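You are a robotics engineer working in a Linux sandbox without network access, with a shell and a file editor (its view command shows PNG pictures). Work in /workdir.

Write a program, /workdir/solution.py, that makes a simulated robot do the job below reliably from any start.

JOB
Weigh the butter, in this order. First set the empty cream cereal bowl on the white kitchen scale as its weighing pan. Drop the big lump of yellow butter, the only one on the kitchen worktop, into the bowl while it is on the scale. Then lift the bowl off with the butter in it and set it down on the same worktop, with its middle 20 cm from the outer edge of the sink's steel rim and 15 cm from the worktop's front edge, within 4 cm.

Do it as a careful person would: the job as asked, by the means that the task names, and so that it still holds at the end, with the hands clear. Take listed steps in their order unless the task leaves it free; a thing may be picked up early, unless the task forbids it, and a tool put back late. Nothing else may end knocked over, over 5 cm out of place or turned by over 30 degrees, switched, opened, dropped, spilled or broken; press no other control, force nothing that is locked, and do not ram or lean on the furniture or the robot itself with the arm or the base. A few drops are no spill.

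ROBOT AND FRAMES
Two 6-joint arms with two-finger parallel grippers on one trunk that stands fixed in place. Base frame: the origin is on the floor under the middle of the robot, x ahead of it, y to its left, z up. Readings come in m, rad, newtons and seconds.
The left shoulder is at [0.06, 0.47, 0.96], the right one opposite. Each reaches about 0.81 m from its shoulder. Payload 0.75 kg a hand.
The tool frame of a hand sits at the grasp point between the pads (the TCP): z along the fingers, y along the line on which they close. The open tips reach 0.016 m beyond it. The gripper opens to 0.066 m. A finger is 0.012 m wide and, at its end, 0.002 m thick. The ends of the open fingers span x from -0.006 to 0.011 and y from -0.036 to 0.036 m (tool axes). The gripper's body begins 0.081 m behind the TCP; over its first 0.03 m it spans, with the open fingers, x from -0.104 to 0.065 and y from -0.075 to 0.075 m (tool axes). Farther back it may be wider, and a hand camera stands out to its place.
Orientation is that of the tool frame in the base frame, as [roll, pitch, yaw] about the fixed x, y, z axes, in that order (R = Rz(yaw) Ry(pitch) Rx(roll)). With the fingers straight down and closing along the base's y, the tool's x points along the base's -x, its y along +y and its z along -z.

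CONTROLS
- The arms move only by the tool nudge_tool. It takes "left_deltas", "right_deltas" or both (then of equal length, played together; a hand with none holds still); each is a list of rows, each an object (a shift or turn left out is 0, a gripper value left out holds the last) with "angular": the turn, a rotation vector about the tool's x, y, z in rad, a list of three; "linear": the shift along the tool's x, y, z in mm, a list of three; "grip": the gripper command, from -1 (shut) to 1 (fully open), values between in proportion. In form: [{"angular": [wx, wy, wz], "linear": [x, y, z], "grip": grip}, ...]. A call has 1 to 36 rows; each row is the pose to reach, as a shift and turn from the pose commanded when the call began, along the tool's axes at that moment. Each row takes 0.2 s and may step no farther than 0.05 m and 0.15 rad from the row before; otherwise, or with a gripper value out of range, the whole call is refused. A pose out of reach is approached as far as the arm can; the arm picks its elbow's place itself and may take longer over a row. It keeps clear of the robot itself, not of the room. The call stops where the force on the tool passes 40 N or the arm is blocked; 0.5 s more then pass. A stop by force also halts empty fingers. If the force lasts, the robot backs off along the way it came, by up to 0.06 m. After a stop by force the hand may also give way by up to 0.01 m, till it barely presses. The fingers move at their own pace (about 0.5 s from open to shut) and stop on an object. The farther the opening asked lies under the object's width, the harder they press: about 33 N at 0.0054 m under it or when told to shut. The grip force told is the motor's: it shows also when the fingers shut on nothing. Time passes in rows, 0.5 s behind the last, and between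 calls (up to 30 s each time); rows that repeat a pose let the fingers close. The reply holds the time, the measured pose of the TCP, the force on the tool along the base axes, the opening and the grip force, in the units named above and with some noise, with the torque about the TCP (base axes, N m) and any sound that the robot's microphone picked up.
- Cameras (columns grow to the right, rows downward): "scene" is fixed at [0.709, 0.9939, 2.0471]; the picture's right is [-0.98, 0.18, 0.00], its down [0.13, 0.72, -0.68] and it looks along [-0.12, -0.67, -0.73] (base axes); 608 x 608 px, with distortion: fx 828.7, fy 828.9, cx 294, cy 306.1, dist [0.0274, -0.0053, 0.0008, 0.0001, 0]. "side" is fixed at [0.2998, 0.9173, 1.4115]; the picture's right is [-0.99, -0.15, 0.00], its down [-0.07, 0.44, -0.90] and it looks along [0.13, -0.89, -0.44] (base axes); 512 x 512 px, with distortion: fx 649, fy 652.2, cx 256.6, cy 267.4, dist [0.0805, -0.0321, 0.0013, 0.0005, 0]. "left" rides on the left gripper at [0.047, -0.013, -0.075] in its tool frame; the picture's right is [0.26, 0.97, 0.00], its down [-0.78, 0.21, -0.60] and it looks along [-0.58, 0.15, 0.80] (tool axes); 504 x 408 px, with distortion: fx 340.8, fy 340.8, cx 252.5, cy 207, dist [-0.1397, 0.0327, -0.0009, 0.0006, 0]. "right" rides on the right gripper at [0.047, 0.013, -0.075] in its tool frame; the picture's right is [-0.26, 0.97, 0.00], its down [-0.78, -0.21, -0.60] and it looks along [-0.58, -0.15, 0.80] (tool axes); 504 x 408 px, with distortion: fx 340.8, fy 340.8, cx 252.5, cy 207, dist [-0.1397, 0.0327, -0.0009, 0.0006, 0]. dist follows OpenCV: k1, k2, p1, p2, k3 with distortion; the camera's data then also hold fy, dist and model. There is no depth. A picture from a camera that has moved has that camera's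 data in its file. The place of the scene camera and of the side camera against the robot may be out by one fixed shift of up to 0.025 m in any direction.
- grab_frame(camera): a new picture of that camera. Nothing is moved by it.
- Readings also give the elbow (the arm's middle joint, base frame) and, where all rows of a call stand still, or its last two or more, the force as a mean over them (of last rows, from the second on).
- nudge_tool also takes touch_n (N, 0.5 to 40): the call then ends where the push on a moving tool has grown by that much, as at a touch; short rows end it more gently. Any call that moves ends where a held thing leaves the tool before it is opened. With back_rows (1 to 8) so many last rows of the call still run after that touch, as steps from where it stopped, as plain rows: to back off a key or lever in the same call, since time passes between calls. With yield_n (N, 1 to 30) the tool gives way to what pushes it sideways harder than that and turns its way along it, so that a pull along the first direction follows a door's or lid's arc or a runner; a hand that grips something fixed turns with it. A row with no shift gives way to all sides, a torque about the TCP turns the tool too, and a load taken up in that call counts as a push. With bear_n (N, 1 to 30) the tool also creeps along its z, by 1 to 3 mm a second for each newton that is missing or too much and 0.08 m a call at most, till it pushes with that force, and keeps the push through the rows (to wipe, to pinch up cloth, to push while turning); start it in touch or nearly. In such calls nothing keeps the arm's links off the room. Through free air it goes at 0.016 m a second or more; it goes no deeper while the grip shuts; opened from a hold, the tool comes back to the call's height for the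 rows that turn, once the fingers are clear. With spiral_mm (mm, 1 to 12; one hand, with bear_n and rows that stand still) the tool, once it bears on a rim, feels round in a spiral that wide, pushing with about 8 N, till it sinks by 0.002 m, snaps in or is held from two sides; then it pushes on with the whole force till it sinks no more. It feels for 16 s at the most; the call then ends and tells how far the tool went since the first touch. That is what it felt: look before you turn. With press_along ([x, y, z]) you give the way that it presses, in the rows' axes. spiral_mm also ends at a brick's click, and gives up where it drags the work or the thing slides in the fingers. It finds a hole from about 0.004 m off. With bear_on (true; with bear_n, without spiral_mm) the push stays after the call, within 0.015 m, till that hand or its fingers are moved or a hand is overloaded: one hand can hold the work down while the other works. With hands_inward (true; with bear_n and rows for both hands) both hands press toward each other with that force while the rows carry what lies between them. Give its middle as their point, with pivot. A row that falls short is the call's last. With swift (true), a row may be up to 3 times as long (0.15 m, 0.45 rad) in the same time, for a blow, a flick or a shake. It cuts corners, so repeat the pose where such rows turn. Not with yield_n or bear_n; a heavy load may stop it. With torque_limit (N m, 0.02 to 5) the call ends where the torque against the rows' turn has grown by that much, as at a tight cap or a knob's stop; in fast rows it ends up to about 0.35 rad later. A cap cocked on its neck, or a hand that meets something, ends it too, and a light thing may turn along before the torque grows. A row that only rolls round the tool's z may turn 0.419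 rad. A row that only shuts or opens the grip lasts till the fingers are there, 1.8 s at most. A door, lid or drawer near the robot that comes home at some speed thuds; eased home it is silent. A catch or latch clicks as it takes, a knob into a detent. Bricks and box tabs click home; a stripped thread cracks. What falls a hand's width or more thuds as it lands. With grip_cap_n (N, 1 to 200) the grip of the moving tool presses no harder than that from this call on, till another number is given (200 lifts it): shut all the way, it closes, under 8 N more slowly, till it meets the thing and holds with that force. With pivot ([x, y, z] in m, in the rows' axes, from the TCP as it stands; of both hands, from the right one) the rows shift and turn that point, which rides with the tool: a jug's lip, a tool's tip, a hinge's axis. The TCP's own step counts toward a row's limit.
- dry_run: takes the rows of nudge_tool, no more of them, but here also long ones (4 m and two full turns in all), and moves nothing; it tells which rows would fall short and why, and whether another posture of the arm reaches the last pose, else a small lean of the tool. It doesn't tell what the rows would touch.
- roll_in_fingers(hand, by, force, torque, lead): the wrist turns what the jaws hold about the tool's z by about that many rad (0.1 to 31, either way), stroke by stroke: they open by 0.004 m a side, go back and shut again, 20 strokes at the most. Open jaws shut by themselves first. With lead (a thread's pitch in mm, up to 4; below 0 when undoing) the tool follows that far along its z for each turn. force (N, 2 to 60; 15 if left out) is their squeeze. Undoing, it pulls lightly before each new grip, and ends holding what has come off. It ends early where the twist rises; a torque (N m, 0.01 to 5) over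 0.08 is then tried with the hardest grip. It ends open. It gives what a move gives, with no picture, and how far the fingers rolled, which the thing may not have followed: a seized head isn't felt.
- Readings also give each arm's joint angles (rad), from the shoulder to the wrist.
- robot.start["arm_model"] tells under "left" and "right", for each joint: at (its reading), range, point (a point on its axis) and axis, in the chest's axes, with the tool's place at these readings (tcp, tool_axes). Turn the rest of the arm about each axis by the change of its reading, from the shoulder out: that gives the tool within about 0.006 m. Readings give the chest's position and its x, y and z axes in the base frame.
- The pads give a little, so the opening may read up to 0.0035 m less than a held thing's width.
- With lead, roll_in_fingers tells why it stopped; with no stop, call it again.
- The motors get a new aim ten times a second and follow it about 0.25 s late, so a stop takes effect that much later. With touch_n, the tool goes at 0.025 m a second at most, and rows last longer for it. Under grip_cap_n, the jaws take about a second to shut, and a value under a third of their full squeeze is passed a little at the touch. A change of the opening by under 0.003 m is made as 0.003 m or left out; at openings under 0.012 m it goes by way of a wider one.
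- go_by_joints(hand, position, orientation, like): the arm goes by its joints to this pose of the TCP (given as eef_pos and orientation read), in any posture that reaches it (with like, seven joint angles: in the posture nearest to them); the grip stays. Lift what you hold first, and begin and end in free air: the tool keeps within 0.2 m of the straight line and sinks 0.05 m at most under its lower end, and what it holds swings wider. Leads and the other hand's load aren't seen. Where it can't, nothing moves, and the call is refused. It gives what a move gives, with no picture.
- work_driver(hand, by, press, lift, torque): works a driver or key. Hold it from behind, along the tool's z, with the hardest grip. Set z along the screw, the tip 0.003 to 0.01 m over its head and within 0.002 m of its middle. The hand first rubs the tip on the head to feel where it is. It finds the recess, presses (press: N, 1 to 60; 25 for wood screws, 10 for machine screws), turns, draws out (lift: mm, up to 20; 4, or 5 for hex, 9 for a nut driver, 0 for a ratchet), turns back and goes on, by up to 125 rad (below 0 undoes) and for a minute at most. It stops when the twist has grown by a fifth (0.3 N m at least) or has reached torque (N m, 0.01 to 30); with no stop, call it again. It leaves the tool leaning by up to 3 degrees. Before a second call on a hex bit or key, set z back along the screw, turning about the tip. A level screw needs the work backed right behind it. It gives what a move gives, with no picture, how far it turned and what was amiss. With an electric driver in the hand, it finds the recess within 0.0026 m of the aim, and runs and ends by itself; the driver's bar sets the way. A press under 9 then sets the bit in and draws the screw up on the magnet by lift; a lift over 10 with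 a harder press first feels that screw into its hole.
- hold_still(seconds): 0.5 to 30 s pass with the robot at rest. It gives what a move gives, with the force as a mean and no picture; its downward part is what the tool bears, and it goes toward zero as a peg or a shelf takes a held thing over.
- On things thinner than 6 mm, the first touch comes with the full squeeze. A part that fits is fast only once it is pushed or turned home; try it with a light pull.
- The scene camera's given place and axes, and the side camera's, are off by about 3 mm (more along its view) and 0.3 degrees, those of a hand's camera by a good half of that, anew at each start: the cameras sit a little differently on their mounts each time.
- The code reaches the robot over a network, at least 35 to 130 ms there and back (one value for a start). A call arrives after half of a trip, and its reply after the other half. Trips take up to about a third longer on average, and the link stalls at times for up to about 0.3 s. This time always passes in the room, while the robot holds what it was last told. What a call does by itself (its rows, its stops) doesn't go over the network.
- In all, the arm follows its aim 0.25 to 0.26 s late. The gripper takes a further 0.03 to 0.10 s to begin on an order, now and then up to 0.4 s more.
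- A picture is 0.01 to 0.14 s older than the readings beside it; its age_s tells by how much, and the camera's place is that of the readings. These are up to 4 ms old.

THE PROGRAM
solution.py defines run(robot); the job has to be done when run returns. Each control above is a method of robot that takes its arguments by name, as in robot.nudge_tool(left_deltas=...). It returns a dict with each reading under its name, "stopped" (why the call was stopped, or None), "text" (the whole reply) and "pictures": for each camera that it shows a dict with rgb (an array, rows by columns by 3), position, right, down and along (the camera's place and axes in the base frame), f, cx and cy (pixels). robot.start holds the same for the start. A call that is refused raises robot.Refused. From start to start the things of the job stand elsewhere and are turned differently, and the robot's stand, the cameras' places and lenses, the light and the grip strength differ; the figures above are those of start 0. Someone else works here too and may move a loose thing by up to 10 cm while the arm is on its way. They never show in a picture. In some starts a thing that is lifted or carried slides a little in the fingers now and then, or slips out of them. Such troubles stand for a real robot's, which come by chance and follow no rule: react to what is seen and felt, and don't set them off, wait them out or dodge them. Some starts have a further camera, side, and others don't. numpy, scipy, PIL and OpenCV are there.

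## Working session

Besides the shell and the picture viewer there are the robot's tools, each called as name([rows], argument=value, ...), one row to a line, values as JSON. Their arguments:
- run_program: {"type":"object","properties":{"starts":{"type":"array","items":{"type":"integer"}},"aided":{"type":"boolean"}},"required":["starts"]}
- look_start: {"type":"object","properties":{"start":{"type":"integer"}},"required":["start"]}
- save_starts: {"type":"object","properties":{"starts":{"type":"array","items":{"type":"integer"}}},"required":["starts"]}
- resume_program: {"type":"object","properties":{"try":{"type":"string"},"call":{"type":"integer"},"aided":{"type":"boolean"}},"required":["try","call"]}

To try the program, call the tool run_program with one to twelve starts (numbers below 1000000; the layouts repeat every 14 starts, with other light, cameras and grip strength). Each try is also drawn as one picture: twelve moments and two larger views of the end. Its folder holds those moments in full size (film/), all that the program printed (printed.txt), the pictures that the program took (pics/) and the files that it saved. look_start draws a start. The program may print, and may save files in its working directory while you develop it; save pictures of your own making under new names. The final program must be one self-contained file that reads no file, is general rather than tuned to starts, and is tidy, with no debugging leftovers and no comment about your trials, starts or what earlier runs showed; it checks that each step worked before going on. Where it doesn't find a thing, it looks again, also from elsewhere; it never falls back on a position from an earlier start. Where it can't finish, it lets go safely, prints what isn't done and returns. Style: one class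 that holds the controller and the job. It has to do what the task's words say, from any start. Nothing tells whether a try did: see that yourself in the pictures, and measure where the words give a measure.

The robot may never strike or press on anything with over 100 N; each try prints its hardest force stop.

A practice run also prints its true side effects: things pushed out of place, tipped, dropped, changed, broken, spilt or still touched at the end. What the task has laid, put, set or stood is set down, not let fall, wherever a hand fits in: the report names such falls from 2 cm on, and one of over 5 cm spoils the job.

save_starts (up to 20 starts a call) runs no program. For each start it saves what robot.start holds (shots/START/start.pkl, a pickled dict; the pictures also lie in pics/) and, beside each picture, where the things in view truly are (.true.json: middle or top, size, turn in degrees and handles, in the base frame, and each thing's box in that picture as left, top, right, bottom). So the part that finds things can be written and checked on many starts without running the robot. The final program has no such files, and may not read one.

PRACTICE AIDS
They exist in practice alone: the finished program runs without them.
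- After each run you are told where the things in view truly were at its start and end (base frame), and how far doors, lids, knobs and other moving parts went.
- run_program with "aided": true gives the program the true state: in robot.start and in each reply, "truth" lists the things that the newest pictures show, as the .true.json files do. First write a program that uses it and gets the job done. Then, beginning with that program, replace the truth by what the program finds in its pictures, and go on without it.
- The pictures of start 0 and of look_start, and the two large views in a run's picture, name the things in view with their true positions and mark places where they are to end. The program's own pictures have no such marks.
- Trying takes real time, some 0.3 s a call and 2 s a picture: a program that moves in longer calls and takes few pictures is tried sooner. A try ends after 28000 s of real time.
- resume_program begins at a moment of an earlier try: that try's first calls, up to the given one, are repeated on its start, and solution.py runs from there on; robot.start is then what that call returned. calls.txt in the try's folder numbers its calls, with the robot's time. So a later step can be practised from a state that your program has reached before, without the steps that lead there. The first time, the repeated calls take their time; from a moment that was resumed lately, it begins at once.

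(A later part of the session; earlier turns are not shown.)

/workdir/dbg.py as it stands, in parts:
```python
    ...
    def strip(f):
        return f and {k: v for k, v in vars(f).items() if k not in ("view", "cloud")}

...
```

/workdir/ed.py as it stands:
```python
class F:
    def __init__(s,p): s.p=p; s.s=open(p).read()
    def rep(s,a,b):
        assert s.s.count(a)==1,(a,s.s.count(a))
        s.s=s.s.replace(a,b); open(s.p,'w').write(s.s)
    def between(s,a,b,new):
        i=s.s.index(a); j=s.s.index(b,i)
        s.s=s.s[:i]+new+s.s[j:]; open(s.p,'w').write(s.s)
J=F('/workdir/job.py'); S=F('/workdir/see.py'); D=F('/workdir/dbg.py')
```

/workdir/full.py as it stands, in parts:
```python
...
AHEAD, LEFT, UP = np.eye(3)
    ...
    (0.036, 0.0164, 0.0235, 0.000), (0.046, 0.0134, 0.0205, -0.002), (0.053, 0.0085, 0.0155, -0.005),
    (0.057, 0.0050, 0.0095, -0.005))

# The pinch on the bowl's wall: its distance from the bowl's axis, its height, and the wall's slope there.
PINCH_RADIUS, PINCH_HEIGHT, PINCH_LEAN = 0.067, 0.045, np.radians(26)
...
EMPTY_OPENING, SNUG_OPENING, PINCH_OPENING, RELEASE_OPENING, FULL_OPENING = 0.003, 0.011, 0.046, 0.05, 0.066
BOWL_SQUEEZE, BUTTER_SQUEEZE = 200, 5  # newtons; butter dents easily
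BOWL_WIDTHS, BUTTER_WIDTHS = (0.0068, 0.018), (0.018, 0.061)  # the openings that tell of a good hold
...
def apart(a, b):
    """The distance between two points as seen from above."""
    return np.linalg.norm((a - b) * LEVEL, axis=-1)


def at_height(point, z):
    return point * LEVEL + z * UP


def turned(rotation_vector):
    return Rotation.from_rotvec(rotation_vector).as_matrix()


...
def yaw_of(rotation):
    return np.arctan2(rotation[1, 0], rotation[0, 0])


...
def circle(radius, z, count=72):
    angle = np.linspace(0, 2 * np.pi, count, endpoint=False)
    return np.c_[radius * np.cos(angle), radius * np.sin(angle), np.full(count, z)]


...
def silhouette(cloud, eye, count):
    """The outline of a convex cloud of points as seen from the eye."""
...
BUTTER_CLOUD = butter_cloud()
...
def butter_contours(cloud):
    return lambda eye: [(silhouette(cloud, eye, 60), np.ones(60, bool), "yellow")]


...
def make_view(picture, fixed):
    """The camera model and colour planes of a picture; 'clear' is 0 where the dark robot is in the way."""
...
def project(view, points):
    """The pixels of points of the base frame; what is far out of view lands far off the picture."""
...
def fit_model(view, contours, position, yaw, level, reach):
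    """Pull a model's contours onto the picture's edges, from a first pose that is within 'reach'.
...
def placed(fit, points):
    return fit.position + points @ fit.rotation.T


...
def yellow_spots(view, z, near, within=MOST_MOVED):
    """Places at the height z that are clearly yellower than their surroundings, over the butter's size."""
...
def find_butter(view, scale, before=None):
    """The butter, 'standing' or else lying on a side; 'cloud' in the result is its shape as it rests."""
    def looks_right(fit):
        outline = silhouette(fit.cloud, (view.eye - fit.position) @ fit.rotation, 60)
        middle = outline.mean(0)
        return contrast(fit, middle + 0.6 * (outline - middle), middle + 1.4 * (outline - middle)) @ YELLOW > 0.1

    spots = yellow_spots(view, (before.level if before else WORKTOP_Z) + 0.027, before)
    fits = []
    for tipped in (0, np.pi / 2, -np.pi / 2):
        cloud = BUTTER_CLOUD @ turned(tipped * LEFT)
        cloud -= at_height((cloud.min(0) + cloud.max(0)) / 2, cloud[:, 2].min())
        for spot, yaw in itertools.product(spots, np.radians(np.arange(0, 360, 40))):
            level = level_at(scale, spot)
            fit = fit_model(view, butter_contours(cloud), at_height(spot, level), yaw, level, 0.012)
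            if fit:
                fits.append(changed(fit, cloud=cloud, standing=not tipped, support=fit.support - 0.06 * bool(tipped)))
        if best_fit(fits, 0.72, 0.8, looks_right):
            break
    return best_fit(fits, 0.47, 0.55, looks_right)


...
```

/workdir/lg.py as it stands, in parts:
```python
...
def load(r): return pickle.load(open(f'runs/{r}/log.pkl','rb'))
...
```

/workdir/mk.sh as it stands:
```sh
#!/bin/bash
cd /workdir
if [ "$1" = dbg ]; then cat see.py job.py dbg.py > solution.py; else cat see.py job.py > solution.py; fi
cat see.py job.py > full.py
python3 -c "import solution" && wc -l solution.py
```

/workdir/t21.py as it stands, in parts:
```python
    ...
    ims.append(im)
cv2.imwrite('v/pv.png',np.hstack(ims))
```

```bash
cd /workdir && python3 lg.py 015_start68 160 235 nudge_tool,find_butter,survey drop_butter | grep -v "find_butter eye.*,1[27][0-9][0-9]\]" | cut -c1-175; echo; python3 lg.py 015_start77 170 290 nudge_tool,find_butter,survey drop_butter | grep -v "find_butter eye.*,1[27][0-9][0-9]\]" | cut -c1-175
```

```text
166 SURVEY {'scale': '[508,-21,910]', 'bowl': '[518,-32,928]', 'butter': '[503,-147,932]', 'goal': '[434,177,910]'} False | true ('[518,-20,928]', '[512,-29,928]', '[502,-131,
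167 approach.move r r13 p[447,-132,1068] e[-1,0,0] lean25 F22 q3 1.05 op65.9
169    find_butter eye[453,-148,1155] d[-1,-10,8] s0.66 sh1.00 stand1
170 approach.move r r3 p[476,-128,1024] e[-1,0,0] lean17 F25 q3 0.95 op65.9
172    find_butter eye[495,-145,1110] d[1,-7,7] s0.66 sh0.97 stand1
173 approach.move r r26 p[489,-130,1006] e[0,2,5] lean18 F8 q3 0.98 op65.9
175    find_butter eye[425,-106,1062] d[0,-6,1] s0.63 sh1.00 stand1
176 approach.move r r3 p[496,-135,969] e[2,1,8] lean18 F8 q3 1.09 op65.9
178    find_butter eye[431,-113,1025] d[0,-4,2] s0.68 sh1.00 stand1
179 approach.move r r2 p[501,-134,954] e[3,2,9] lean17 F8 q3 1.10 op65.9
180 approach.move r r2 p[503,-133,943] e[3,4,16] lean18 F15 q3 1.13 op65.3
181 approach.move r r2 p[503,-133,943] e[2,6,21] lean18 F21 q3 1.13 op65.3
182 approach.move r r2 p[503,-133,943] e[2,8,26] lean18 F18 q3 1.13 op65.9
183 approach.move r r2 p[503,-133,943] e[1,10,32] lean18 F23 q3 1.13 op65.9
184 drop_butter.take r r3 p[504,-128,943] e[2,14,32] lean18 F18 q3 1.11 op52.7 | bowl[530,-2,928] t0 but[502,-131,910] t0
185 drop_butter.move r r5 p[502,-140,957] e[0,2,-12] lean16 F12 q3 1.06 op38.9
186 let_go.lower r r2 p[503,-140,956] e[1,3,-7] lean17 F23 q3 1.06 op28.9
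187 let_go.lower r r2 p[503,-140,956] e[3,4,-1] lean17 F24 q3 1.07 op28.6
188 let_go.lower r r2 p[503,-140,955] e[4,5,5] lean17 F19 q3 1.08 op28.9
189 let_go.lower r r3 p[502,-141,954] e[4,5,19] lean17 F17 q3 1.08 op29.4
190 let_go.lower r r2 p[500,-142,953] e[2,3,14] lean16 F18 q3 1.06 op29.4
191 let_go.open_to r r3 p[498,-143,940] e[0,2,2] lean15 F5 q3 1.06 op50.2 | bowl[530,-2,928] t0 but[498,-139,910] t0
192 back_off.move r r2 p[496,-144,949] e[0,0,-11] lean14 F16 q3 1.03 op50.2
193 back_off.move r r2 p[494,-142,968] e[1,-2,-21] lean14 F9 q3 0.96 op50.2
194 back_off.move r r2 p[492,-138,996] e[2,1,-23] lean15 F8 q3 0.90 op50.2
195 back_off.move r r2 p[489,-138,1016] e[2,2,-24] lean15 F9 q3 0.84 op50.2
196 back_off.move r r3 p[486,-139,1044] e[0,0,-1] lean15 F29 q3 0.74 op50.2
197 back_off.move r r2 p[483,-138,1056] e[-1,-1,0] lean15 F32 q3 0.67 op50.2
217 SURVEY {'scale': '[508,-21,910]', 'bowl': '[536,-5,929]', 'butter': '[499,-152,937]', 'goal': '[434,177,910]'} False | true ('[518,-20,928]', '[530,-2,928]', '[498,-139,91
218 approach.move r r11 p[464,-170,1082] e[-2,-1,1] lean16 F21 q3 1.06 op65.9
220    find_butter eye[399,-188,1141] d[-5,-11,9] s0.72 sh0.90 stand1
221 approach.move r r7 p[486,-160,1028] e[-2,0,1] lean14 F14 q3 0.98 op65.9
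223    find_butter eye[438,-158,1103] d[-3,-6,7] s0.75 sh1.00 stand1
224 approach.move r r2 p[495,-154,1005] e[-1,2,5] lean14 F8 q3 0.99 op65.9
226    find_butter eye[447,-155,1079] d[-2,-5,7] s0.77 sh1.00 stand1
227 approach.move r r2 p[498,-151,973] e[2,1,6] lean14 F8 q3 1.04 op65.9
229    find_butter eye[450,-153,1048] d[-2,-4,5] s0.79 sh0.93 stand1
230 approach.move r r3 p[498,-147,951] e[3,1,5] lean13 F7 q3 1.07 op65.9
231 approach.move r r2 p[497,-143,940] e[3,1,4] lean14 F8 q3 1.10 op65.9
232 drop_butter.take r r3 p[495,-143,939] e[2,1,3] lean14 F12 q3 1.10 op35.9 | bowl[530,-2,928] t0 but[498,-137,911] t3
233 drop_butter.move r r5 p[493,-144,965] e[-1,0,-20] lean13 F7 q3 1.03 op25.1 !!stopped in row 5 (right hand): the held thing left the tool; the commanded pose is now the
234 let_go.lower r r2 p[494,-143,964] e[2,1,6] lean13 F17 q3 1.03 op25.1

176    find_butter eye[339,2289,2106] None
181 SURVEY {'scale': '[505,-68,910]', 'bowl': '[523,-59,928]', 'butter': '[523,-230,919]', 'goal': '[433,132,910]'} False | true ('[518,-70,928]', '[519,-57,928]', '[526,-228,
182 approach.move r r11 p[517,-244,1063] e[1,-1,1] lean8 F29 q3 0.85 op65.9
184    find_butter eye[549,-285,1135] d[2,-10,27] s0.65 sh0.95 stand1
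185 approach.move r r25 p[505,-228,1042] e[0,1,0] lean18 F19 q3 1.18 op65.9
186 approach.move r r2 p[507,-228,1030] e[-1,2,0] lean17 F25 q3 1.16 op65.9
188    find_butter eye[446,-198,1088] d[-17,1,16] s0.66 sh0.65 stand1
189 approach.move r r13 p[506,-240,1022] e[0,2,0] lean9 F25 q3 1.09 op65.9
191    find_butter eye[475,-290,1089] d[-4,-10,16] s0.55 sh1.00 stand1
192 approach.move r r9 p[514,-245,1021] e[0,0,0] lean6 F18 q3 1.06 op65.9
194    find_butter eye[523,-296,1094] d[0,-12,21] s0.67 sh1.00 stand1
195 approach.move r r22 p[516,-240,1000] e[1,1,0] lean8 F22 q3 1.10 op65.9
197    find_butter eye[465,-210,1067] d[-21,7,32] s0.69 sh0.65 stand1
198 back_off.move r r2 p[513,-240,1013] e[1,1,-6] lean8 F21 q3 1.06 op65.9
199 back_off.move r r2 p[512,-237,1039] e[1,2,-3] lean8 F24 q3 0.97 op65.9
200 back_off.move r r2 p[508,-237,1053] e[2,2,-5] lean8 F22 q3 0.92 op65.9
201 approach.move r r4 p[487,-214,1070] e[0,0,0] lean8 F30 q3 0.82 op65.9
203    find_butter eye[446,-171,1136] d[-3,-7,11] s0.56 sh1.00 stand0
204 approach.move r r3 p[523,-240,1017] e[1,2,2] lean7 F4 q3 0.99 op65.9
206    find_butter eye[482,-215,1092] d[-3,-5,2] s0.60 sh0.92 stand0
207 approach.move r r3 p[524,-238,981] e[1,4,5] lean7 F10 q3 1.07 op65.9
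209    find_butter eye[481,-218,1056] d[-3,-4,3] s0.65 sh1.00 stand0
210 approach.move r r2 p[525,-237,950] e[2,3,5] lean7 F9 q3 1.15 op65.9
212    find_butter eye[482,-217,1025] d[-3,-4,4] s0.68 sh1.00 stand0
213 approach.move r r2 p[525,-235,936] e[3,3,6] lean7 F9 q3 1.18 op65.9
214 approach.move r r2 p[526,-233,929] e[4,1,12] lean7 F22 q3 1.19 op65.9
215 approach.move r r2 p[526,-234,929] e[5,-1,17] lean7 F21 q3 1.20 op65.9
216 approach.move r r2 p[526,-234,929] e[7,-3,23] lean7 F24 q3 1.20 op65.9
217 approach.move r r2 p[526,-234,929] e[8,-4,28] lean7 F27 q3 1.20 op65.9
218 drop_butter.take r r3 p[526,-234,929] e[8,-5,28] lean7 F27 q3 1.20 op64.0 | bowl[519,-57,928] t0 but[526,-228,898] t94
219 let_go.open_to r r1 p[526,-234,930] e[8,-5,29] lean7 F2 q3 1.20 op65.9 | bowl[519,-57,928] t0 but[524,-232,898] t94 !!None SHORT
220 back_off.move r r2 p[525,-234,930] e[1,2,-21] lean7 F25 q3 1.23 op65.9
221 back_off.move r r3 p[514,-233,950] e[-9,8,-42] lean5 F11 q3 1.16 op65.9
222 back_off.move r r3 p[524,-239,987] e[-7,9,-48] lean7 F10 q3 1.04 op65.9
223 back_off.move r r3 p[522,-243,1018] e[-6,9,-47] lean7 F8 q3 0.99 op65.9
224 back_off.move r r2 p[521,-245,1036] e[-6,10,-46] lean7 F12 q3 0.93 op65.9
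225 back_off.move r r2 p[518,-248,1070] e[-8,9,-31] lean8 F28 q3 0.82 op65.9
242    find_butter eye[339,2289,2106] None
247 SURVEY {'scale': '[505,-68,910]', 'bowl': '[523,-59,928]', 'butter': '[524,-230,915]', 'goal': '[433,132,910]'} False | true ('[518,-70,928]', '[519,-57,928]', '[524,-232,
248 approach.move r r12 p[503,-224,1055] e[-9,7,-29] lean9 F27 q3 0.90 op65.9
250    find_butter eye[531,-249,1136] d[4,0,6] s0.59 sh0.98 stand0
251 approach.move r r26 p[534,-239,988] e[-5,10,-44] lean5 F31 q3 0.92 op65.9
252 approach.move r r2 p[530,-241,1012] e[-4,11,-43] lean7 F28 q3 0.94 op65.9
254    find_butter eye[487,-222,1087] d[-14,1,26] s0.65 sh0.78 stand1
255 approach.move r r6 p[503,-239,1036] e[-4,8,-41] lean7 F27 q3 1.07 op65.9
257    find_butter eye[477,-199,1110] d[-3,-4,6] s0.58 sh1.00 stand0
258 approach.move r r7 p[509,-231,1012] e[-8,7,-25] lean8 F4 q3 1.06 op65.9
260    find_butter eye[461,-199,1079] d[-1,-5,8] s0.59 sh1.00 stand0
261 approach.move r r3 p[523,-239,989] e[-7,9,-23] lean7 F5 q3 1.08 op65.9
263    find_butter eye[480,-219,1063] d[-2,-4,4] s0.66 sh1.00 stand0
264 approach.move r r3 p[522,-236,954] e[-6,8,-22] lean8 F9 q3 1.18 op65.9
266    find_butter eye[471,-205,1021] d[-27,12,20] s0.77 sh0.62 stand1
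267 back_off.move r r2 p[516,-237,958] e[-9,6,-39] lean7 F15 q3 1.17 op65.9
268 back_off.move r r2 p[518,-233,985] e[-7,6,-49] lean8 F10 q3 1.09 op65.9
269 back_off.move r r2 p[514,-233,1015] e[-6,6,-49] lean8 F7 q3 1.03 op65.9
270 back_off.move r r2 p[511,-232,1035] e[-5,7,-48] lean9 F11 q3 0.97 op65.9
271 back_off.move r r2 p[506,-230,1058] e[-7,8,-45] lean9 F13 q3 0.90 op65.9
272 approach.move r r4 p[478,-220,1081] e[-4,8,-41] lean10 F23 q3 1.01 op65.9
273 approach.move r r3 p[479,-218,1066] e[-6,6,-24] lean9 F10 q3 1.03 op65.9
275    find_butter eye[422,-200,1132] d[-1,-7,9] s0.52 sh1.00 stand0
276 approach.move r r6 p[517,-248,1040] e[-9,8,-29] lean6 F29 q3 0.94 op65.9
278    find_butter eye[477,-223,1115] d[-2,-6,2] s0.60 sh1.00 stand0
279 approach.move r r3 p[518,-233,1010] e[-6,7,-25] lean8 F11 q3 1.03 op65.9
281    find_butter eye[468,-202,1076] d[-19,6,26] s0.67 sh0.75 stand1
282 approach.move r r5 p[493,-228,1017] e[-4,7,-42] lean7 F26 q3 1.15 op65.9
283 approach.move r r2 p[488,-227,1029] e[-6,8,-47] lean8 F10 q3 1.14 op65.9
285    find_butter eye[431,-219,1096] d[-1,-6,8] s0.54 sh1.00 stand0
286 approach.move r r6 p[513,-231,1018] e[-9,9,-29] lean10 F26 q3 1.03 op65.9
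287 approach.move r r2 p[515,-234,1015] e[-9,8,-27] lean9 F19 q3 1.03 op65.9
289    find_butter eye[465,-201,1081] d[-15,3,16] s0.63 sh0.80 stand1
```

```bash
cd /workdir && cat > t22.py <<'E'
import lg, numpy as np, full, sys, cv2
from full import *
ims=[]
for a in sys.argv[1:]:
    r,ns=a.split(':'); log=lg.load(r)['log']
    for n in map(int,ns.split(',')):
        e=log[n]; cam=e['kw']['camera']
        sv=[x for x in log[:n] if x['kind']=='survey'][-1]; sc=SimpleNamespace(**sv['scale']); b=SimpleNamespace(**sv['butter'])
        v=make_view(e['pic'][cam],cam in('scene','side'))
        f=find_butter(v,sc,b)
        im=e['pic'][cam]['rgb'][...,::-1].copy(); im[v.clear<.5]//=2
        if f:
            for p in project(v,placed(f,silhouette(f.cloud,(v.eye-f.position)@f.rotation,60))): cv2.circle(im,tuple(int(x) for x in p),1,(255,0,0),-1)
            cv2.putText(im,f"{n} st{int(f.standing)} s{f.support:.2f} sh{f.shown:.2f} afl{f.afloat*1000:.0f}",(5,18),0,.6,(255,255,255),2)
        ims.append(im)
while len(ims)%3: ims.append(0*ims[0])
cv2.imwrite('v/pv.png',np.vstack([np.hstack(ims[i:i+3]) for i in range(0,len(ims),3)]))
E
python3 t22.py 015_start77:183,187,196,205,211,265; python3 -c "
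import lg
print(lg.load('015_start77')['log'][211]['truth']['butter piece'])"
```

```text
{'name': 'butter piece', 'centre': [0.526, -0.228, 0.927], 'size': [0.037, 0.055, 0.058], 'yaw': 1.0, 'tilt': 94, 'foot_top_z': [0.906, 0.948]}
```

View /workdir/v/pv.png

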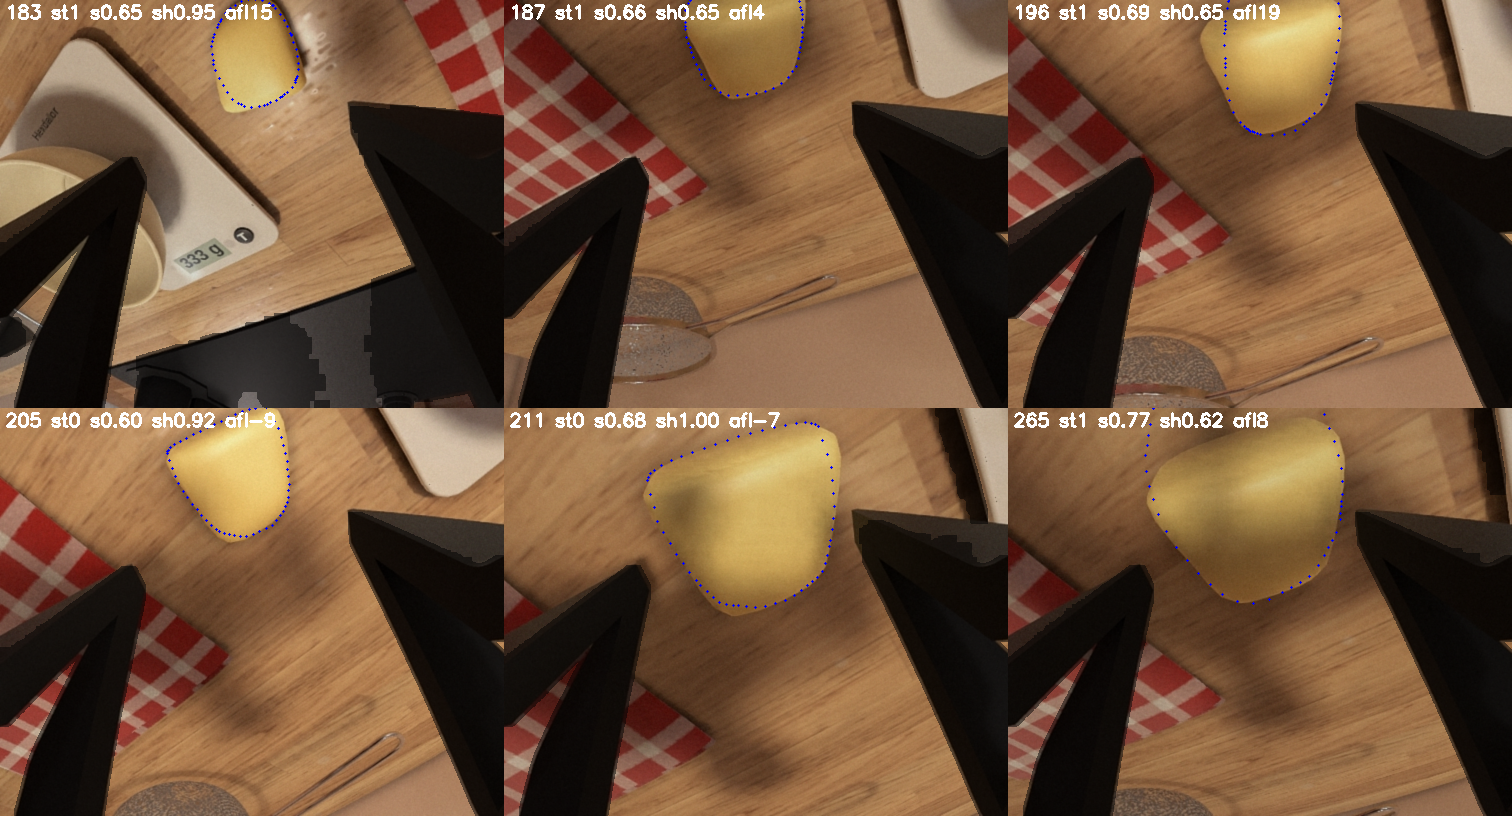

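```bash
cd /workdir && python3 lg.py 015_start68 226 440 nudge_tool take,move | grep -A1 "drop_butter.take" | cut -c1-150; python3 - <<'E'
import lg,numpy as np
from scipy.spatial.transform import Rotation as Rot
for r in ('015_start68','015_start69','015_start77'):
  log=lg.load(r)['log']
  for e in log:
    if e['kind']=='nudge_tool' and e['tags'][-2:]==['drop_butter','take']:
        R=e['reply']; F=Rot.from_euler('xyz',R['right_orientation']).as_matrix(); T=e['truth']['butter piece']
        f=[x for x in log[:e['n']] if x['kind']=='find_butter'][-1]['fit']
        print(r,e['n'],'close dir',round(np.degrees(np.arctan2(F[1,1],F[0,1]))),'true yaw',T['yaw'],T['tilt'],'fit yaw',round(np.degrees(np.arctan2(f['rotation'][1,0],f['rotation'][0,0]))),f['standing'],'op',R['right_opening'],'F',R['right_grasp_force'])
E
```

```text
232 drop_butter.take r r3 p[495,-143,939] e[2,1,3] lean14 F12 q3 1.10 op35.9 | bowl[530,-2,928] t0 but[498,-137,911] t3
233 drop_butter.move r r5 p[493,-144,965] e[-1,0,-20] lean13 F7 q3 1.03 op25.1 !!stopped in row 5 (right hand): the held thing left the tool; the comm
--
284 drop_butter.take r r3 p[500,-144,937] e[1,1,6] lean14 F9 q3 1.11 op35.6 | bowl[530,-2,928] t0 but[505,-139,911] t5
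285 drop_butter.move r r5 p[498,-145,963] e[-1,0,-22] lean13 F8 q3 1.04 op30.5 !!stopped in row 4 (right hand): the held thing left the tool; the comm
--
336 drop_butter.take r r3 p[500,-144,938] e[1,0,8] lean13 F9 q3 1.07 op36.2 | bowl[530,-2,928] t0 but[503,-138,911] t3
337 drop_butter.move r r5 p[499,-144,969] e[0,1,-15] lean13 F2 q3 0.98 op23.5 !!stopped in row 5 (right hand): the held thing left the tool; the comma
--
389 drop_butter.take r r3 p[506,-143,938] e[1,0,6] lean16 F10 q3 1.22 op36.2 | bowl[530,-2,928] t0 but[508,-137,911] t4
390 drop_butter.move r r5 p[503,-145,963] e[-2,-2,-21] lean15 F9 q3 1.16 op31.9
015_start68 138 close dir 112 true yaw -71.0 0 fit yaw -66 True op 0.0351 F 4.3
015_start68 184 close dir 82 true yaw -101.0 0 fit yaw -97 True op 0.0527 F 3.0
015_start68 232 close dir 86 true yaw -101.0 3 fit yaw -94 True op 0.0359 F 5.2
015_start68 284 close dir 84 true yaw -102.0 5 fit yaw -96 True op 0.0356 F 5.0
015_start68 336 close dir 86 true yaw -100.0 3 fit yaw -93 True op 0.0362 F 4.5
015_start68 389 close dir 88 true yaw -98.0 4 fit yaw -90 True op 0.0362 F 4.5
015_start69 145 close dir 170 true yaw -10.0 0 fit yaw -11 True op 0.0348 F 4.5
015_start69 195 close dir 112 true yaw -72.0 0 fit yaw -67 True op 0.042 F 3.1
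015_start69 245 close dir 113 true yaw -70.0 0 fit yaw -66 True op 0.0358 F 4.3
015_start77 148 close dir 174 true yaw 179.0 0 fit yaw 177 True op 0.0346 F 3.8
015_start77 218 close dir 70 true yaw 1.0 94 fit yaw 160 False op 0.064 F 3.5
015_start77 697 close dir 70 true yaw 4.0 94 fit yaw 162 False op 0.0534 F 4.3
015_start77 751 close dir 164 true yaw 54.0 98 fit yaw -105 False op 0.0486 F 4.7
```

```bash
cd /workdir && grep -n "grip_cap_n" runs/015_start68/calls.txt | cut -c1-200 | head; sed -n 1,3p runs/015_start68/calls.txt | cut -c1-300; python3 - <<'E'
import lg,numpy as np,glob,os
from scipy.spatial.transform import Rotation as Rot
for d in sorted(glob.glob('runs/009_*')+glob.glob('runs/01[0-5]_*')):
  r=os.path.basename(d); log=lg.load(r)['log']; N=[e for e in log if e['kind']=='nudge_tool']
  for i,e in enumerate(N):
    if e['tags'][-2:]==['drop_butter','take']:
        h='left' if 'left_deltas' in e['kw'] else 'right'
        R=e['reply']; F=Rot.from_euler('xyz',R[h+'_orientation']).as_matrix(); T=e['truth']['butter piece']
        f=[x for x in log[:e['n']] if x['kind']=='find_butter'][-1]['fit']
        ops=[]
        for g in N[i+1:]:
            if g['tags'][-2:]!=['drop_butter','move']: break
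            ops.append(g['reply'][h+'_opening'])
        y=np.radians(T['yaw']); sg=np.sign(F[:2,1]@[np.cos(y),np.sin(y)])
        bank=np.degrees(np.arcsin(F[2,1]))*sg
        if ops and (min(ops)<R[h+'_opening']-.0007 or abs(bank)>5): print(r[:3],r[9:],'t',T['tilt'],'bank %.0f pitch %.0f'%(bank,np.degrees(np.arcsin(F[2,0]))),'h %.0f'%((R[h+'_eef_pos'][2]-f['position'][2])*1000),'F',R[h+'_grasp_force'],'op %.1f'%(R[h+'_opening']*1000),'->',[round(o*1000) for o in ops])
E
```

```text
1 4.9 s nudge_tool
2 8.5 s nudge_tool
3 8.5 s grab_frame
009 0 t 0 bank 0 pitch -0 h 24 F 3.5 op 35.2 -> [35, 35, 26, 23, 23, 0]
011 9 t 0 bank -1 pitch 1 h 22 F 3.4 op 35.5 -> [36, 36, 36, 36, 36, 36, 35, 35, 35, 35, 35]
012 58 t 0 bank 0 pitch -43 h 27 F 3.8 op 34.3 -> [34, 34, 34, 34, 18]
012 58 t 94 bank 13 pitch 9 h 22 F 4.4 op 45.1 -> [45, 45, 44, 44, 44, 44, 44, 44, 44, 44]
015 68 t 0 bank -0 pitch 0 h 24 F 4.3 op 35.1 -> [35, 35, 35, 35, 35, 0]
015 68 t 0 bank -1 pitch -18 h 31 F 3.0 op 52.7 -> [39]
015 68 t 3 bank -13 pitch 0 h 24 F 5.2 op 35.9 -> [25]
015 68 t 5 bank -14 pitch -0 h 22 F 5.0 op 35.6 -> [30]
015 68 t 3 bank -13 pitch 0 h 24 F 4.5 op 36.2 -> [24]
015 68 t 4 bank -13 pitch -9 h 24 F 4.5 op 36.2 -> [32, 32, 32, 32, 32, 32, 32, 32, 32, 32]
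015 69 t 0 bank -0 pitch 0 h 24 F 4.5 op 34.8 -> [35, 35, 35, 35, 35, 0]
015 69 t 0 bank -1 pitch -27 h 36 F 3.1 op 42.0 -> [31]
015 72 t 0 bank 0 pitch -43 h 26 F 4.5 op 34.6 -> [35, 35, 34, 34, 34, 0]
015 77 t 0 bank 1 pitch 0 h 23 F 3.8 op 34.6 -> [35, 35, 35, 35, 34, 34, 34, 0]
015 77 t 94 bank -1 pitch -8 h 22 F 4.3 op 53.4 -> [47]
015 77 t 98 bank 0 pitch -0 h 22 F 4.7 op 48.6 -> [47, 47, 47, 47, 47, 47, 47, 47, 47, 47, 47, 47, 47, 47, 47, 47, 47]
015 79 t 0 bank -0 pitch 0 h 23 F 3.7 op 35.1 -> [35, 35, 35, 35, 35, 35, 0]
015 89 t 0 bank -0 pitch -0 h 23 F 3.9 op 35.0 -> [35, 35, 35, 35, 35, 0]
```

```bash
cd /workdir && python3 - <<'E'
import lg
log=lg.load('015_start68')['log']
print([(n,log[n]['reply']['time']) for n in (230,231,232,233)])
t=log[231]['reply']['time']
print([l.strip() for l in open('runs/015_start68/calls.txt') if abs(float(l.split()[1])-t)<4])
E
cat > solution.py <<'E'
import numpy as np
from scipy.spatial.transform import Rotation as Rot
def run(robot):
    S=robot.start
    F=Rot.from_euler('xyz',S['right_orientation']).as_matrix(); up=F.T@[0,0,1000.]
    def show(tag,r):
        g=robot.grab_frame(camera='right')
        T=[t for t in g['truth'] if t['name']=='butter piece']
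        print(tag,r['right_eef_pos'],r['right_opening'],r['right_grasp_force'],r['stopped'] and r['stopped'][:60],T and (T[0]['centre'],T[0]['tilt'],T[0]['yaw']))
    show('take',robot.nudge_tool(right_deltas=[{'grip':-1}]*3,grip_cap_n=5))
    show('more',robot.nudge_tool(right_deltas=[{'grip':-1}]*3,grip_cap_n=6.5))
    for k in range(6):
        show('up',robot.nudge_tool(right_deltas=[{'linear':(up*.01).tolist()}]*2))
E
```

```text
[(230, 211.9), (231, 212.9), (232, 216.6), (233, 218.8)]
['167 209.1 s nudge_tool', '168 209.1 s grab_frame', '169 210.4 s nudge_tool', '170 210.5 s grab_frame', '171 211.9 s nudge_tool', '172 212.9 s nudge_tool', '173 216.6 s nudge_tool', '174 216.6 s grab_frame']
```

resume_program(try="015_start68", call=172, aided=true)

```text
start 68: the program ran to its end; ended at 225 s after 16 calls; force stops 0; side effects: butter is still touched; picture: runs/016_start68/film.png
truly, at the start (base frame, m): cereal bowl middle [0.54, 0.223, 0.944], turned 177.0 degrees; kitchen scale pan top [0.518, -0.02, 0.928], turned -90.0 degrees; butter piece middle [0.374, -0.208, 0.939], turned -71.0 degrees; right kitchen unit worktop top [0.588, -0.247, 0.91], turned -90.0 degrees; tea towel middle [0.45, -0.382, 0.913], its own corners [[0.617, -0.496, 0.911], [0.615, -0.491, 0.913], [0.608, -0.492, 0.914], [0.604, -0.492, 0.916]], 26% lying open; cake tin middle [0.5, -0.68, 0.947], turned 90.0 degrees; oven mode dial middle [0.265, 0.155, 0.806], turned to 0.0 degrees (shut 0.0, open 270.0); kitchen scale tare button middle [0.414, -0.075, 0.929], slid to -0.0 (shut 0.0, open 0.002); kitchen scale middle [0.5, -0.02, 0.919], turned -90.0 degrees
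truly, at the end (base frame, m): cereal bowl middle [0.53, -0.002, 0.962], turned -150.0 degrees; kitchen scale pan top [0.518, -0.02, 0.928], turned -90.0 degrees; butter piece middle [0.497, -0.139, 0.982], turned -98.0 degrees; right kitchen unit worktop top [0.588, -0.247, 0.91], turned -90.0 degrees; kitchen scale tare button middle [0.414, -0.075, 0.929], slid to -0.0 (shut 0.0, open 0.002); kitchen scale middle [0.5, -0.02, 0.919], turned -90.0 degrees; tea towel middle [0.45, -0.382, 0.913], its own corners [[0.617, -0.496, 0.911], [0.615, -0.491, 0.913], [0.608, -0.492, 0.914], [0.604, -0.492, 0.916]], 26% lying open; sieve middle [0.72, -0.38, 0.956], turned 90.0 degrees; oven mode dial middle [0.265, 0.155, 0.806], turned to 0.0 degrees (shut 0.0, open 270.0); tap spout middle [0.75, 0.65, 1.182], turned to 0.0 degrees (shut 0.0, open 60.0)
truly, parts that move: oven mode dial turns from 0 (shut) to 270 (open) degrees: 0 at the start, 0 to 0 on the way, 0 at the end; kitchen scale tare button slides from 0 (shut) to 2 (open) mm: -0 at the start, -0 to -0 on the way, -0 at the end; tap spout turns from 0 (shut) to 60 (open) degrees: 0 at the start, 0 to 0 on the way, 0 at the end
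take [0.4956, -0.1433, 0.9388] 0.0359 5.2 None ([0.498, -0.137, 0.94], 3, -101.0)
more [0.4956, -0.1432, 0.9388] 0.0359 5.0 None ([0.498, -0.137, 0.94], 3, -101.0)
up [0.4945, -0.1442, 0.9435] 0.0332 4.2 None ([0.498, -0.14, 0.941], 11, -99.0)
up [0.4937, -0.1443, 0.948] 0.0327 4.7 None ([0.497, -0.14, 0.946], 12, -98.0)
up [0.4934, -0.1442, 0.955] 0.0327 5.9 None ([0.497, -0.14, 0.953], 12, -98.0)
up [0.4935, -0.144, 0.9635] 0.0327 5.6 None ([0.497, -0.14, 0.961], 12, -98.0)
up [0.4942, -0.1434, 0.9746] 0.0327 5.6 None ([0.497, -0.139, 0.973], 12, -98.0)
up [0.4942, -0.1431, 0.9842] 0.0327 5.6 None ([0.497, -0.139, 0.982], 12, -98.0)
```

```bash
cd /workdir && python3 - <<'E'
s=open('solution.py').read()
i=s.index("    show('more'")
s=s[:i]+'''    for c in (6.5,8,12,20,200):
        show(c,robot.nudge_tool(right_deltas=[{'grip':-1}]*6,grip_cap_n=c))
    show('open',robot.nudge_tool(right_deltas=[{'grip':.5}]*2))
    for k in range(3):
        r=robot.nudge_tool(right_deltas=[{'linear':[0,0,-25]},{'linear':[0,0,-50]}])
    show('end',r)
    print([t for t in robot.grab_frame(camera='right')['truth'] if t['name']=='butter piece'])
'''
open('solution.py','w').write(s)
E
```

```text
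(no output)
```

resume_program(try="015_start68", call=172, aided=true)

```text
start 68: the program ran to its end; ended at 230 s after 19 calls; force stops 0; side effects: butter broken; picture: runs/017_start68/film.png
truly, at the start (base frame, m): cereal bowl middle [0.54, 0.223, 0.944], turned 177.0 degrees; kitchen scale pan top [0.518, -0.02, 0.928], turned -90.0 degrees; butter piece middle [0.374, -0.208, 0.939], turned -71.0 degrees; right kitchen unit worktop top [0.588, -0.247, 0.91], turned -90.0 degrees; tea towel middle [0.45, -0.382, 0.913], its own corners [[0.617, -0.496, 0.911], [0.615, -0.491, 0.913], [0.608, -0.492, 0.914], [0.604, -0.492, 0.916]], 26% lying open; cake tin middle [0.5, -0.68, 0.947], turned 90.0 degrees; oven mode dial middle [0.265, 0.155, 0.806], turned to 0.0 degrees (shut 0.0, open 270.0); kitchen scale tare button middle [0.414, -0.075, 0.929], slid to -0.0 (shut 0.0, open 0.002); kitchen scale middle [0.5, -0.02, 0.919], turned -90.0 degrees
truly, at the end (base frame, m): cereal bowl middle [0.53, -0.002, 0.962], turned -150.0 degrees; kitchen scale pan top [0.518, -0.02, 0.928], turned -90.0 degrees; butter piece middle [0.5, -0.138, 0.939], turned -98.0 degrees; right kitchen unit worktop top [0.588, -0.247, 0.91], turned -90.0 degrees; kitchen scale tare button middle [0.414, -0.075, 0.929], slid to -0.0 (shut 0.0, open 0.002); kitchen scale middle [0.5, -0.02, 0.919], turned -90.0 degrees; tea towel middle [0.45, -0.382, 0.913], its own corners [[0.617, -0.496, 0.911], [0.615, -0.491, 0.913], [0.608, -0.492, 0.914], [0.604, -0.492, 0.916]], 26% lying open; sieve middle [0.72, -0.38, 0.956], turned 90.0 degrees; tap spout middle [0.75, 0.65, 1.182], turned to 0.0 degrees (shut 0.0, open 60.0)
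truly, parts that move: oven mode dial turns from 0 (shut) to 270 (open) degrees: 0 at the start, 0 to 0 on the way, 0 at the end; kitchen scale tare button slides from 0 (shut) to 2 (open) mm: -0 at the start, -0 to -0 on the way, -0 at the end; tap spout turns from 0 (shut) to 60 (open) degrees: 0 at the start, 0 to 0 on the way, 0 at the end
take [0.4956, -0.1433, 0.9388] 0.0359 5.2 None ([0.498, -0.137, 0.94], 3, -101.0)
6.5 [0.4957, -0.1432, 0.9388] 0.0359 5.0 None ([0.498, -0.137, 0.94], 3, -101.0)
8 [0.4958, -0.1431, 0.9387] 0.0356 6.5 None ([0.498, -0.137, 0.94], 3, -101.0)
12 [0.4958, -0.1432, 0.9386] 0.0348 10.4 None ([0.499, -0.137, 0.94], 4, -101.0)
20 [0.496, -0.1433, 0.9387] 0.0332 17.5 None ([0.499, -0.137, 0.94], 4, -101.0)
200 [0.4961, -0.1432, 0.9399] 0.0267 27.8 None ([0.5, -0.137, 0.94], 7, -99.0)
open [0.4961, -0.1432, 0.9389] 0.0497 0.0 None ([0.5, -0.135, 0.939], 1, -99.0)
end [0.4946, -0.1769, 1.0669] 0.0497 0.0 None ([0.5, -0.138, 0.939], 1, -98.0)
[{'name': 'butter piece', 'centre': [0.5, -0.138, 0.939], 'size': [0.037, 0.055, 0.058], 'yaw': -98.0, 'tilt': 1, 'foot_top_z': [0.91, 0.968]}]
```

```bash
cd /workdir && sed -i 's/(6.5,8,12,20,200)/(6.5,8,10)/' solution.py
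```

```text
(no output)
```

resume_program(try="015_start68", call=172, aided=true)

```text
start 68: the program ran to its end; ended at 226 s after 15 calls; force stops 0; side effects: none; picture: runs/018_start68/film.png
truly, at the start (base frame, m): cereal bowl middle [0.54, 0.223, 0.944], turned 177.0 degrees; kitchen scale pan top [0.518, -0.02, 0.928], turned -90.0 degrees; butter piece middle [0.374, -0.208, 0.939], turned -71.0 degrees; right kitchen unit worktop top [0.588, -0.247, 0.91], turned -90.0 degrees; tea towel middle [0.45, -0.382, 0.913], its own corners [[0.617, -0.496, 0.911], [0.615, -0.491, 0.913], [0.608, -0.492, 0.914], [0.604, -0.492, 0.916]], 26% lying open; cake tin middle [0.5, -0.68, 0.947], turned 90.0 degrees; oven mode dial middle [0.265, 0.155, 0.806], turned to 0.0 degrees (shut 0.0, open 270.0); kitchen scale tare button middle [0.414, -0.075, 0.929], slid to -0.0 (shut 0.0, open 0.002); kitchen scale middle [0.5, -0.02, 0.919], turned -90.0 degrees
truly, at the end (base frame, m): cereal bowl middle [0.53, -0.002, 0.962], turned -150.0 degrees; kitchen scale pan top [0.518, -0.02, 0.928], turned -90.0 degrees; butter piece middle [0.498, -0.141, 0.939], turned -100.0 degrees; right kitchen unit worktop top [0.588, -0.247, 0.91], turned -90.0 degrees; kitchen scale tare button middle [0.414, -0.075, 0.929], slid to -0.0 (shut 0.0, open 0.002); kitchen scale middle [0.5, -0.02, 0.919], turned -90.0 degrees; tea towel middle [0.45, -0.382, 0.913], its own corners [[0.617, -0.496, 0.911], [0.615, -0.491, 0.913], [0.608, -0.492, 0.914], [0.604, -0.492, 0.916]], 26% lying open; sieve middle [0.72, -0.38, 0.956], turned 90.0 degrees; tap spout middle [0.75, 0.65, 1.182], turned to 0.0 degrees (shut 0.0, open 60.0)
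truly, parts that move: oven mode dial turns from 0 (shut) to 270 (open) degrees: 0 at the start, 0 to 0 on the way, 0 at the end; kitchen scale tare button slides from 0 (shut) to 2 (open) mm: -0 at the start, -0 to -0 on the way, -0 at the end; tap spout turns from 0 (shut) to 60 (open) degrees: 0 at the start, 0 to 0 on the way, 0 at the end
take [0.4956, -0.1433, 0.9388] 0.0359 5.2 None ([0.498, -0.137, 0.94], 3, -101.0)
6.5 [0.4957, -0.1432, 0.9388] 0.0359 5.0 None ([0.498, -0.137, 0.94], 3, -101.0)
8 [0.4958, -0.1431, 0.9387] 0.0356 6.5 None ([0.498, -0.137, 0.94], 3, -101.0)
10 [0.4958, -0.1432, 0.9386] 0.0351 8.3 None ([0.499, -0.137, 0.94], 4, -101.0)
open [0.4957, -0.1431, 0.9384] 0.0491 0.1 None ([0.499, -0.137, 0.939], 0, -101.0)
end [0.4943, -0.1771, 1.0738] 0.0491 0.1 None ([0.498, -0.141, 0.939], 0, -100.0)
[{'name': 'butter piece', 'centre': [0.498, -0.141, 0.939], 'size': [0.037, 0.055, 0.058], 'yaw': -100.0, 'tilt': 0, 'foot_top_z': [0.91, 0.968]}]
```

```bash
cd /workdir && python3 - <<'E'
from ed import *
S.rep("for tipped in (0, np.pi / 2, -np.pi / 2):","for tipped in BUTTER_TIPS:")
S.rep("    (0.057, 0.0050, 0.0095, -0.005))\n","    (0.057, 0.0050, 0.0095, -0.005))\nBUTTER_TIPS = np.radians([0, 94, -105])  # it stands, or lies on one of its broad sides\n")
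S.rep("BOWL_SQUEEZE, BUTTER_SQUEEZE = 200, 5 ","BOWL_SQUEEZE, BUTTER_SQUEEZE = 200, 7 ")
E
./mk.sh dbg
cat > t23.py <<'E'
import lg, numpy as np, full, glob, os, sys, pickle
from full import *
from multiprocessing import Pool
def cases(r):
    log=lg.load(r)['log']; out=[]; sv=None; seen={}
    for i,e in enumerate(log):
        if e['kind']=='survey': sv=e
        if e['kind']=='grab_frame' and sv and (e['tags'][-3:]==['drop_butter','approach','sight'] or 'survey' in e['tags']):
            T=e['truth']; b=T['butter piece']; cam=e['kw']['camera']
            if apart(np.array(b['centre']),np.array(T['cereal bowl']['centre']))<.06: continue
            key=(cam,'sight' in e['tags'],b['tilt']>45,tuple(np.round(b['centre'],2)))
            seen[key]=seen.get(key,0)+1
            if seen[key]>(14 if key[1] else 1) or (not key[2] and seen[key]>4): continue
            out.append(dict(r=r,i=i,cam=cam,close=key[1],T=b,pic=e['pic'][cam],scale=sv['scale']))
    return out
def one(c):
    v=make_view(c['pic'],c['cam'] in('scene','side')); sc=SimpleNamespace(**c['scale'])
    spots=yellow_spots(v,.937,SimpleNamespace(position=np.array(c['T']['centre'])),.06); res=[]
    for tipped in BUTTER_TIPS:
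        cloud = BUTTER_CLOUD @ turned(tipped * LEFT); cloud -= at_height((cloud.min(0) + cloud.max(0)) / 2, cloud[:, 2].min())
        fits=[fit_model(v,butter_contours(cloud),at_height(s,.91),y,.91,.012) for s in spots[:1] for y in np.radians(np.arange(0,360,40))]
        res.append([(f.support,f.shown,f.afloat,yaw_of(f.rotation),f.position) for f in fits if f])
    return {k:c[k] for k in('r','i','cam','close','T')},res
if __name__=='__main__':
    C=sum([cases(r) for r in ['009_start0','012_start58','015_start68','015_start69','015_start72','015_start77','015_start79','015_start89']],[])
    print(len(C)); pickle.dump(Pool(2).map(one,C),open('t23.pkl','wb'))
E
time python3 t23.py
cat > t24.py <<'E'
import pickle,numpy as np
R=[x for x in pickle.load(open('t23.pkl','rb')) if all(x[1])]
for ex,af in((.3,0),(.6,0),(1,0),(.6,5),(.6,10),(1,5)):
  out=[]
  for grp in('scene','side','look','close'):
    for ly in(0,1):
        X=[(c,r) for c,r in R if (c['cam'] if c['cam'] in('scene','side') else 'close' if c['close'] else 'look')==grp and (c['T']['tilt']>45)==ly]
        sc=lambda F:max(f[0]*f[1]**ex-af*abs(f[2]) for f in F)
        d=[sc(r[0])-max(sc(r[1]),sc(r[2])) for c,r in X]
        out.append(f"{grp}{'L' if ly else 'S'}{len(X)} "+str((np.percentile(d,[0,25,75,100])*100).round().astype(int).tolist()).replace(' ',''))
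  print(ex,af,*out)
print([(c['r'][9:],c['T']['tilt'],round(max(r[1]+r[2],key=lambda f:f[0]*f[1])[2]*1000),round(max(r[1]+r[2],key=lambda f:f[0]*f[1])[0]*100)) for c,r in R if c['close'] and c['T']['tilt']>45][::2])
E
python3 t24.py
```

```text
1041 solution.py
163
0.3 0 sceneS12 [-3,3,19,28] sceneL6 [-24,-17,-12,-9] sideS8 [0,14,32,38] sideL2 [-20,-17,-9,-5] lookS23 [-3,12,28,42] lookL8 [-43,-29,-13,-5] closeS48 [7,25,29,39] closeL35 [-21,-12,-4,10]
0.6 0 sceneS12 [-3,3,19,28] sceneL6 [-24,-17,-12,-9] sideS8 [-4,13,32,38] sideL2 [-20,-17,-10,-7] lookS23 [-3,12,30,42] lookL8 [-43,-32,-13,-5] closeS48 [4,25,29,39] closeL35 [-21,-12,-4,10]
1 0 sceneS12 [-3,3,19,28] sceneL6 [-24,-17,-12,-9] sideS8 [-3,12,32,38] sideL2 [-20,-17,-11,-7] lookS23 [-3,12,31,42] lookL8 [-43,-34,-13,-5] closeS48 [2,25,29,39] closeL35 [-21,-13,-5,10]
0.6 5 sceneS12 [-3,3,19,28] sceneL6 [-24,-17,-12,-9] sideS8 [-4,13,32,38] sideL2 [-20,-17,-10,-7] lookS23 [-3,13,31,43] lookL8 [-43,-32,-14,-8] closeS48 [7,26,33,43] closeL35 [-22,-12,-7,6]
0.6 10 sceneS12 [-3,3,19,28] sceneL6 [-24,-17,-12,-9] sideS8 [-4,13,32,38] sideL2 [-20,-17,-10,-7] lookS23 [-3,12,31,44] lookL8 [-43,-32,-15,-10] closeS48 [10,27,34,44] closeL35 [-22,-13,-7,2]
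1 5 sceneS12 [-3,3,19,28] sceneL6 [-24,-17,-12,-9] sideS8 [-3,12,32,38] sideL2 [-20,-17,-11,-7] lookS23 [-3,13,32,43] lookL8 [-43,-35,-14,-8] closeS48 [4,26,33,42] closeL35 [-22,-14,-7,6]
[('58', 94, -4, 59), ('58', 94, -4, 65), ('77', 94, -4, 65), ('77', 94, -4, 63), ('77', 94, -4, 63), ('77', 94, -8, 65), ('77', 94, -7, 74), ('77', 94, -8, 68), ('77', 94, -3, 65), ('77', 94, -5, 72), ('77', 94, -8, 67), ('77', 94, -2, 61), ('77', 94, -4, 70), ('77', 94, -8, 69), ('77', 95, -2, 76), ('77', 95, -1, 82), ('79', 105, -2, 79), ('79', 105, -1, 79)]
real	0m40.454s
user	1m18.753s
sys	0m0.541s
```

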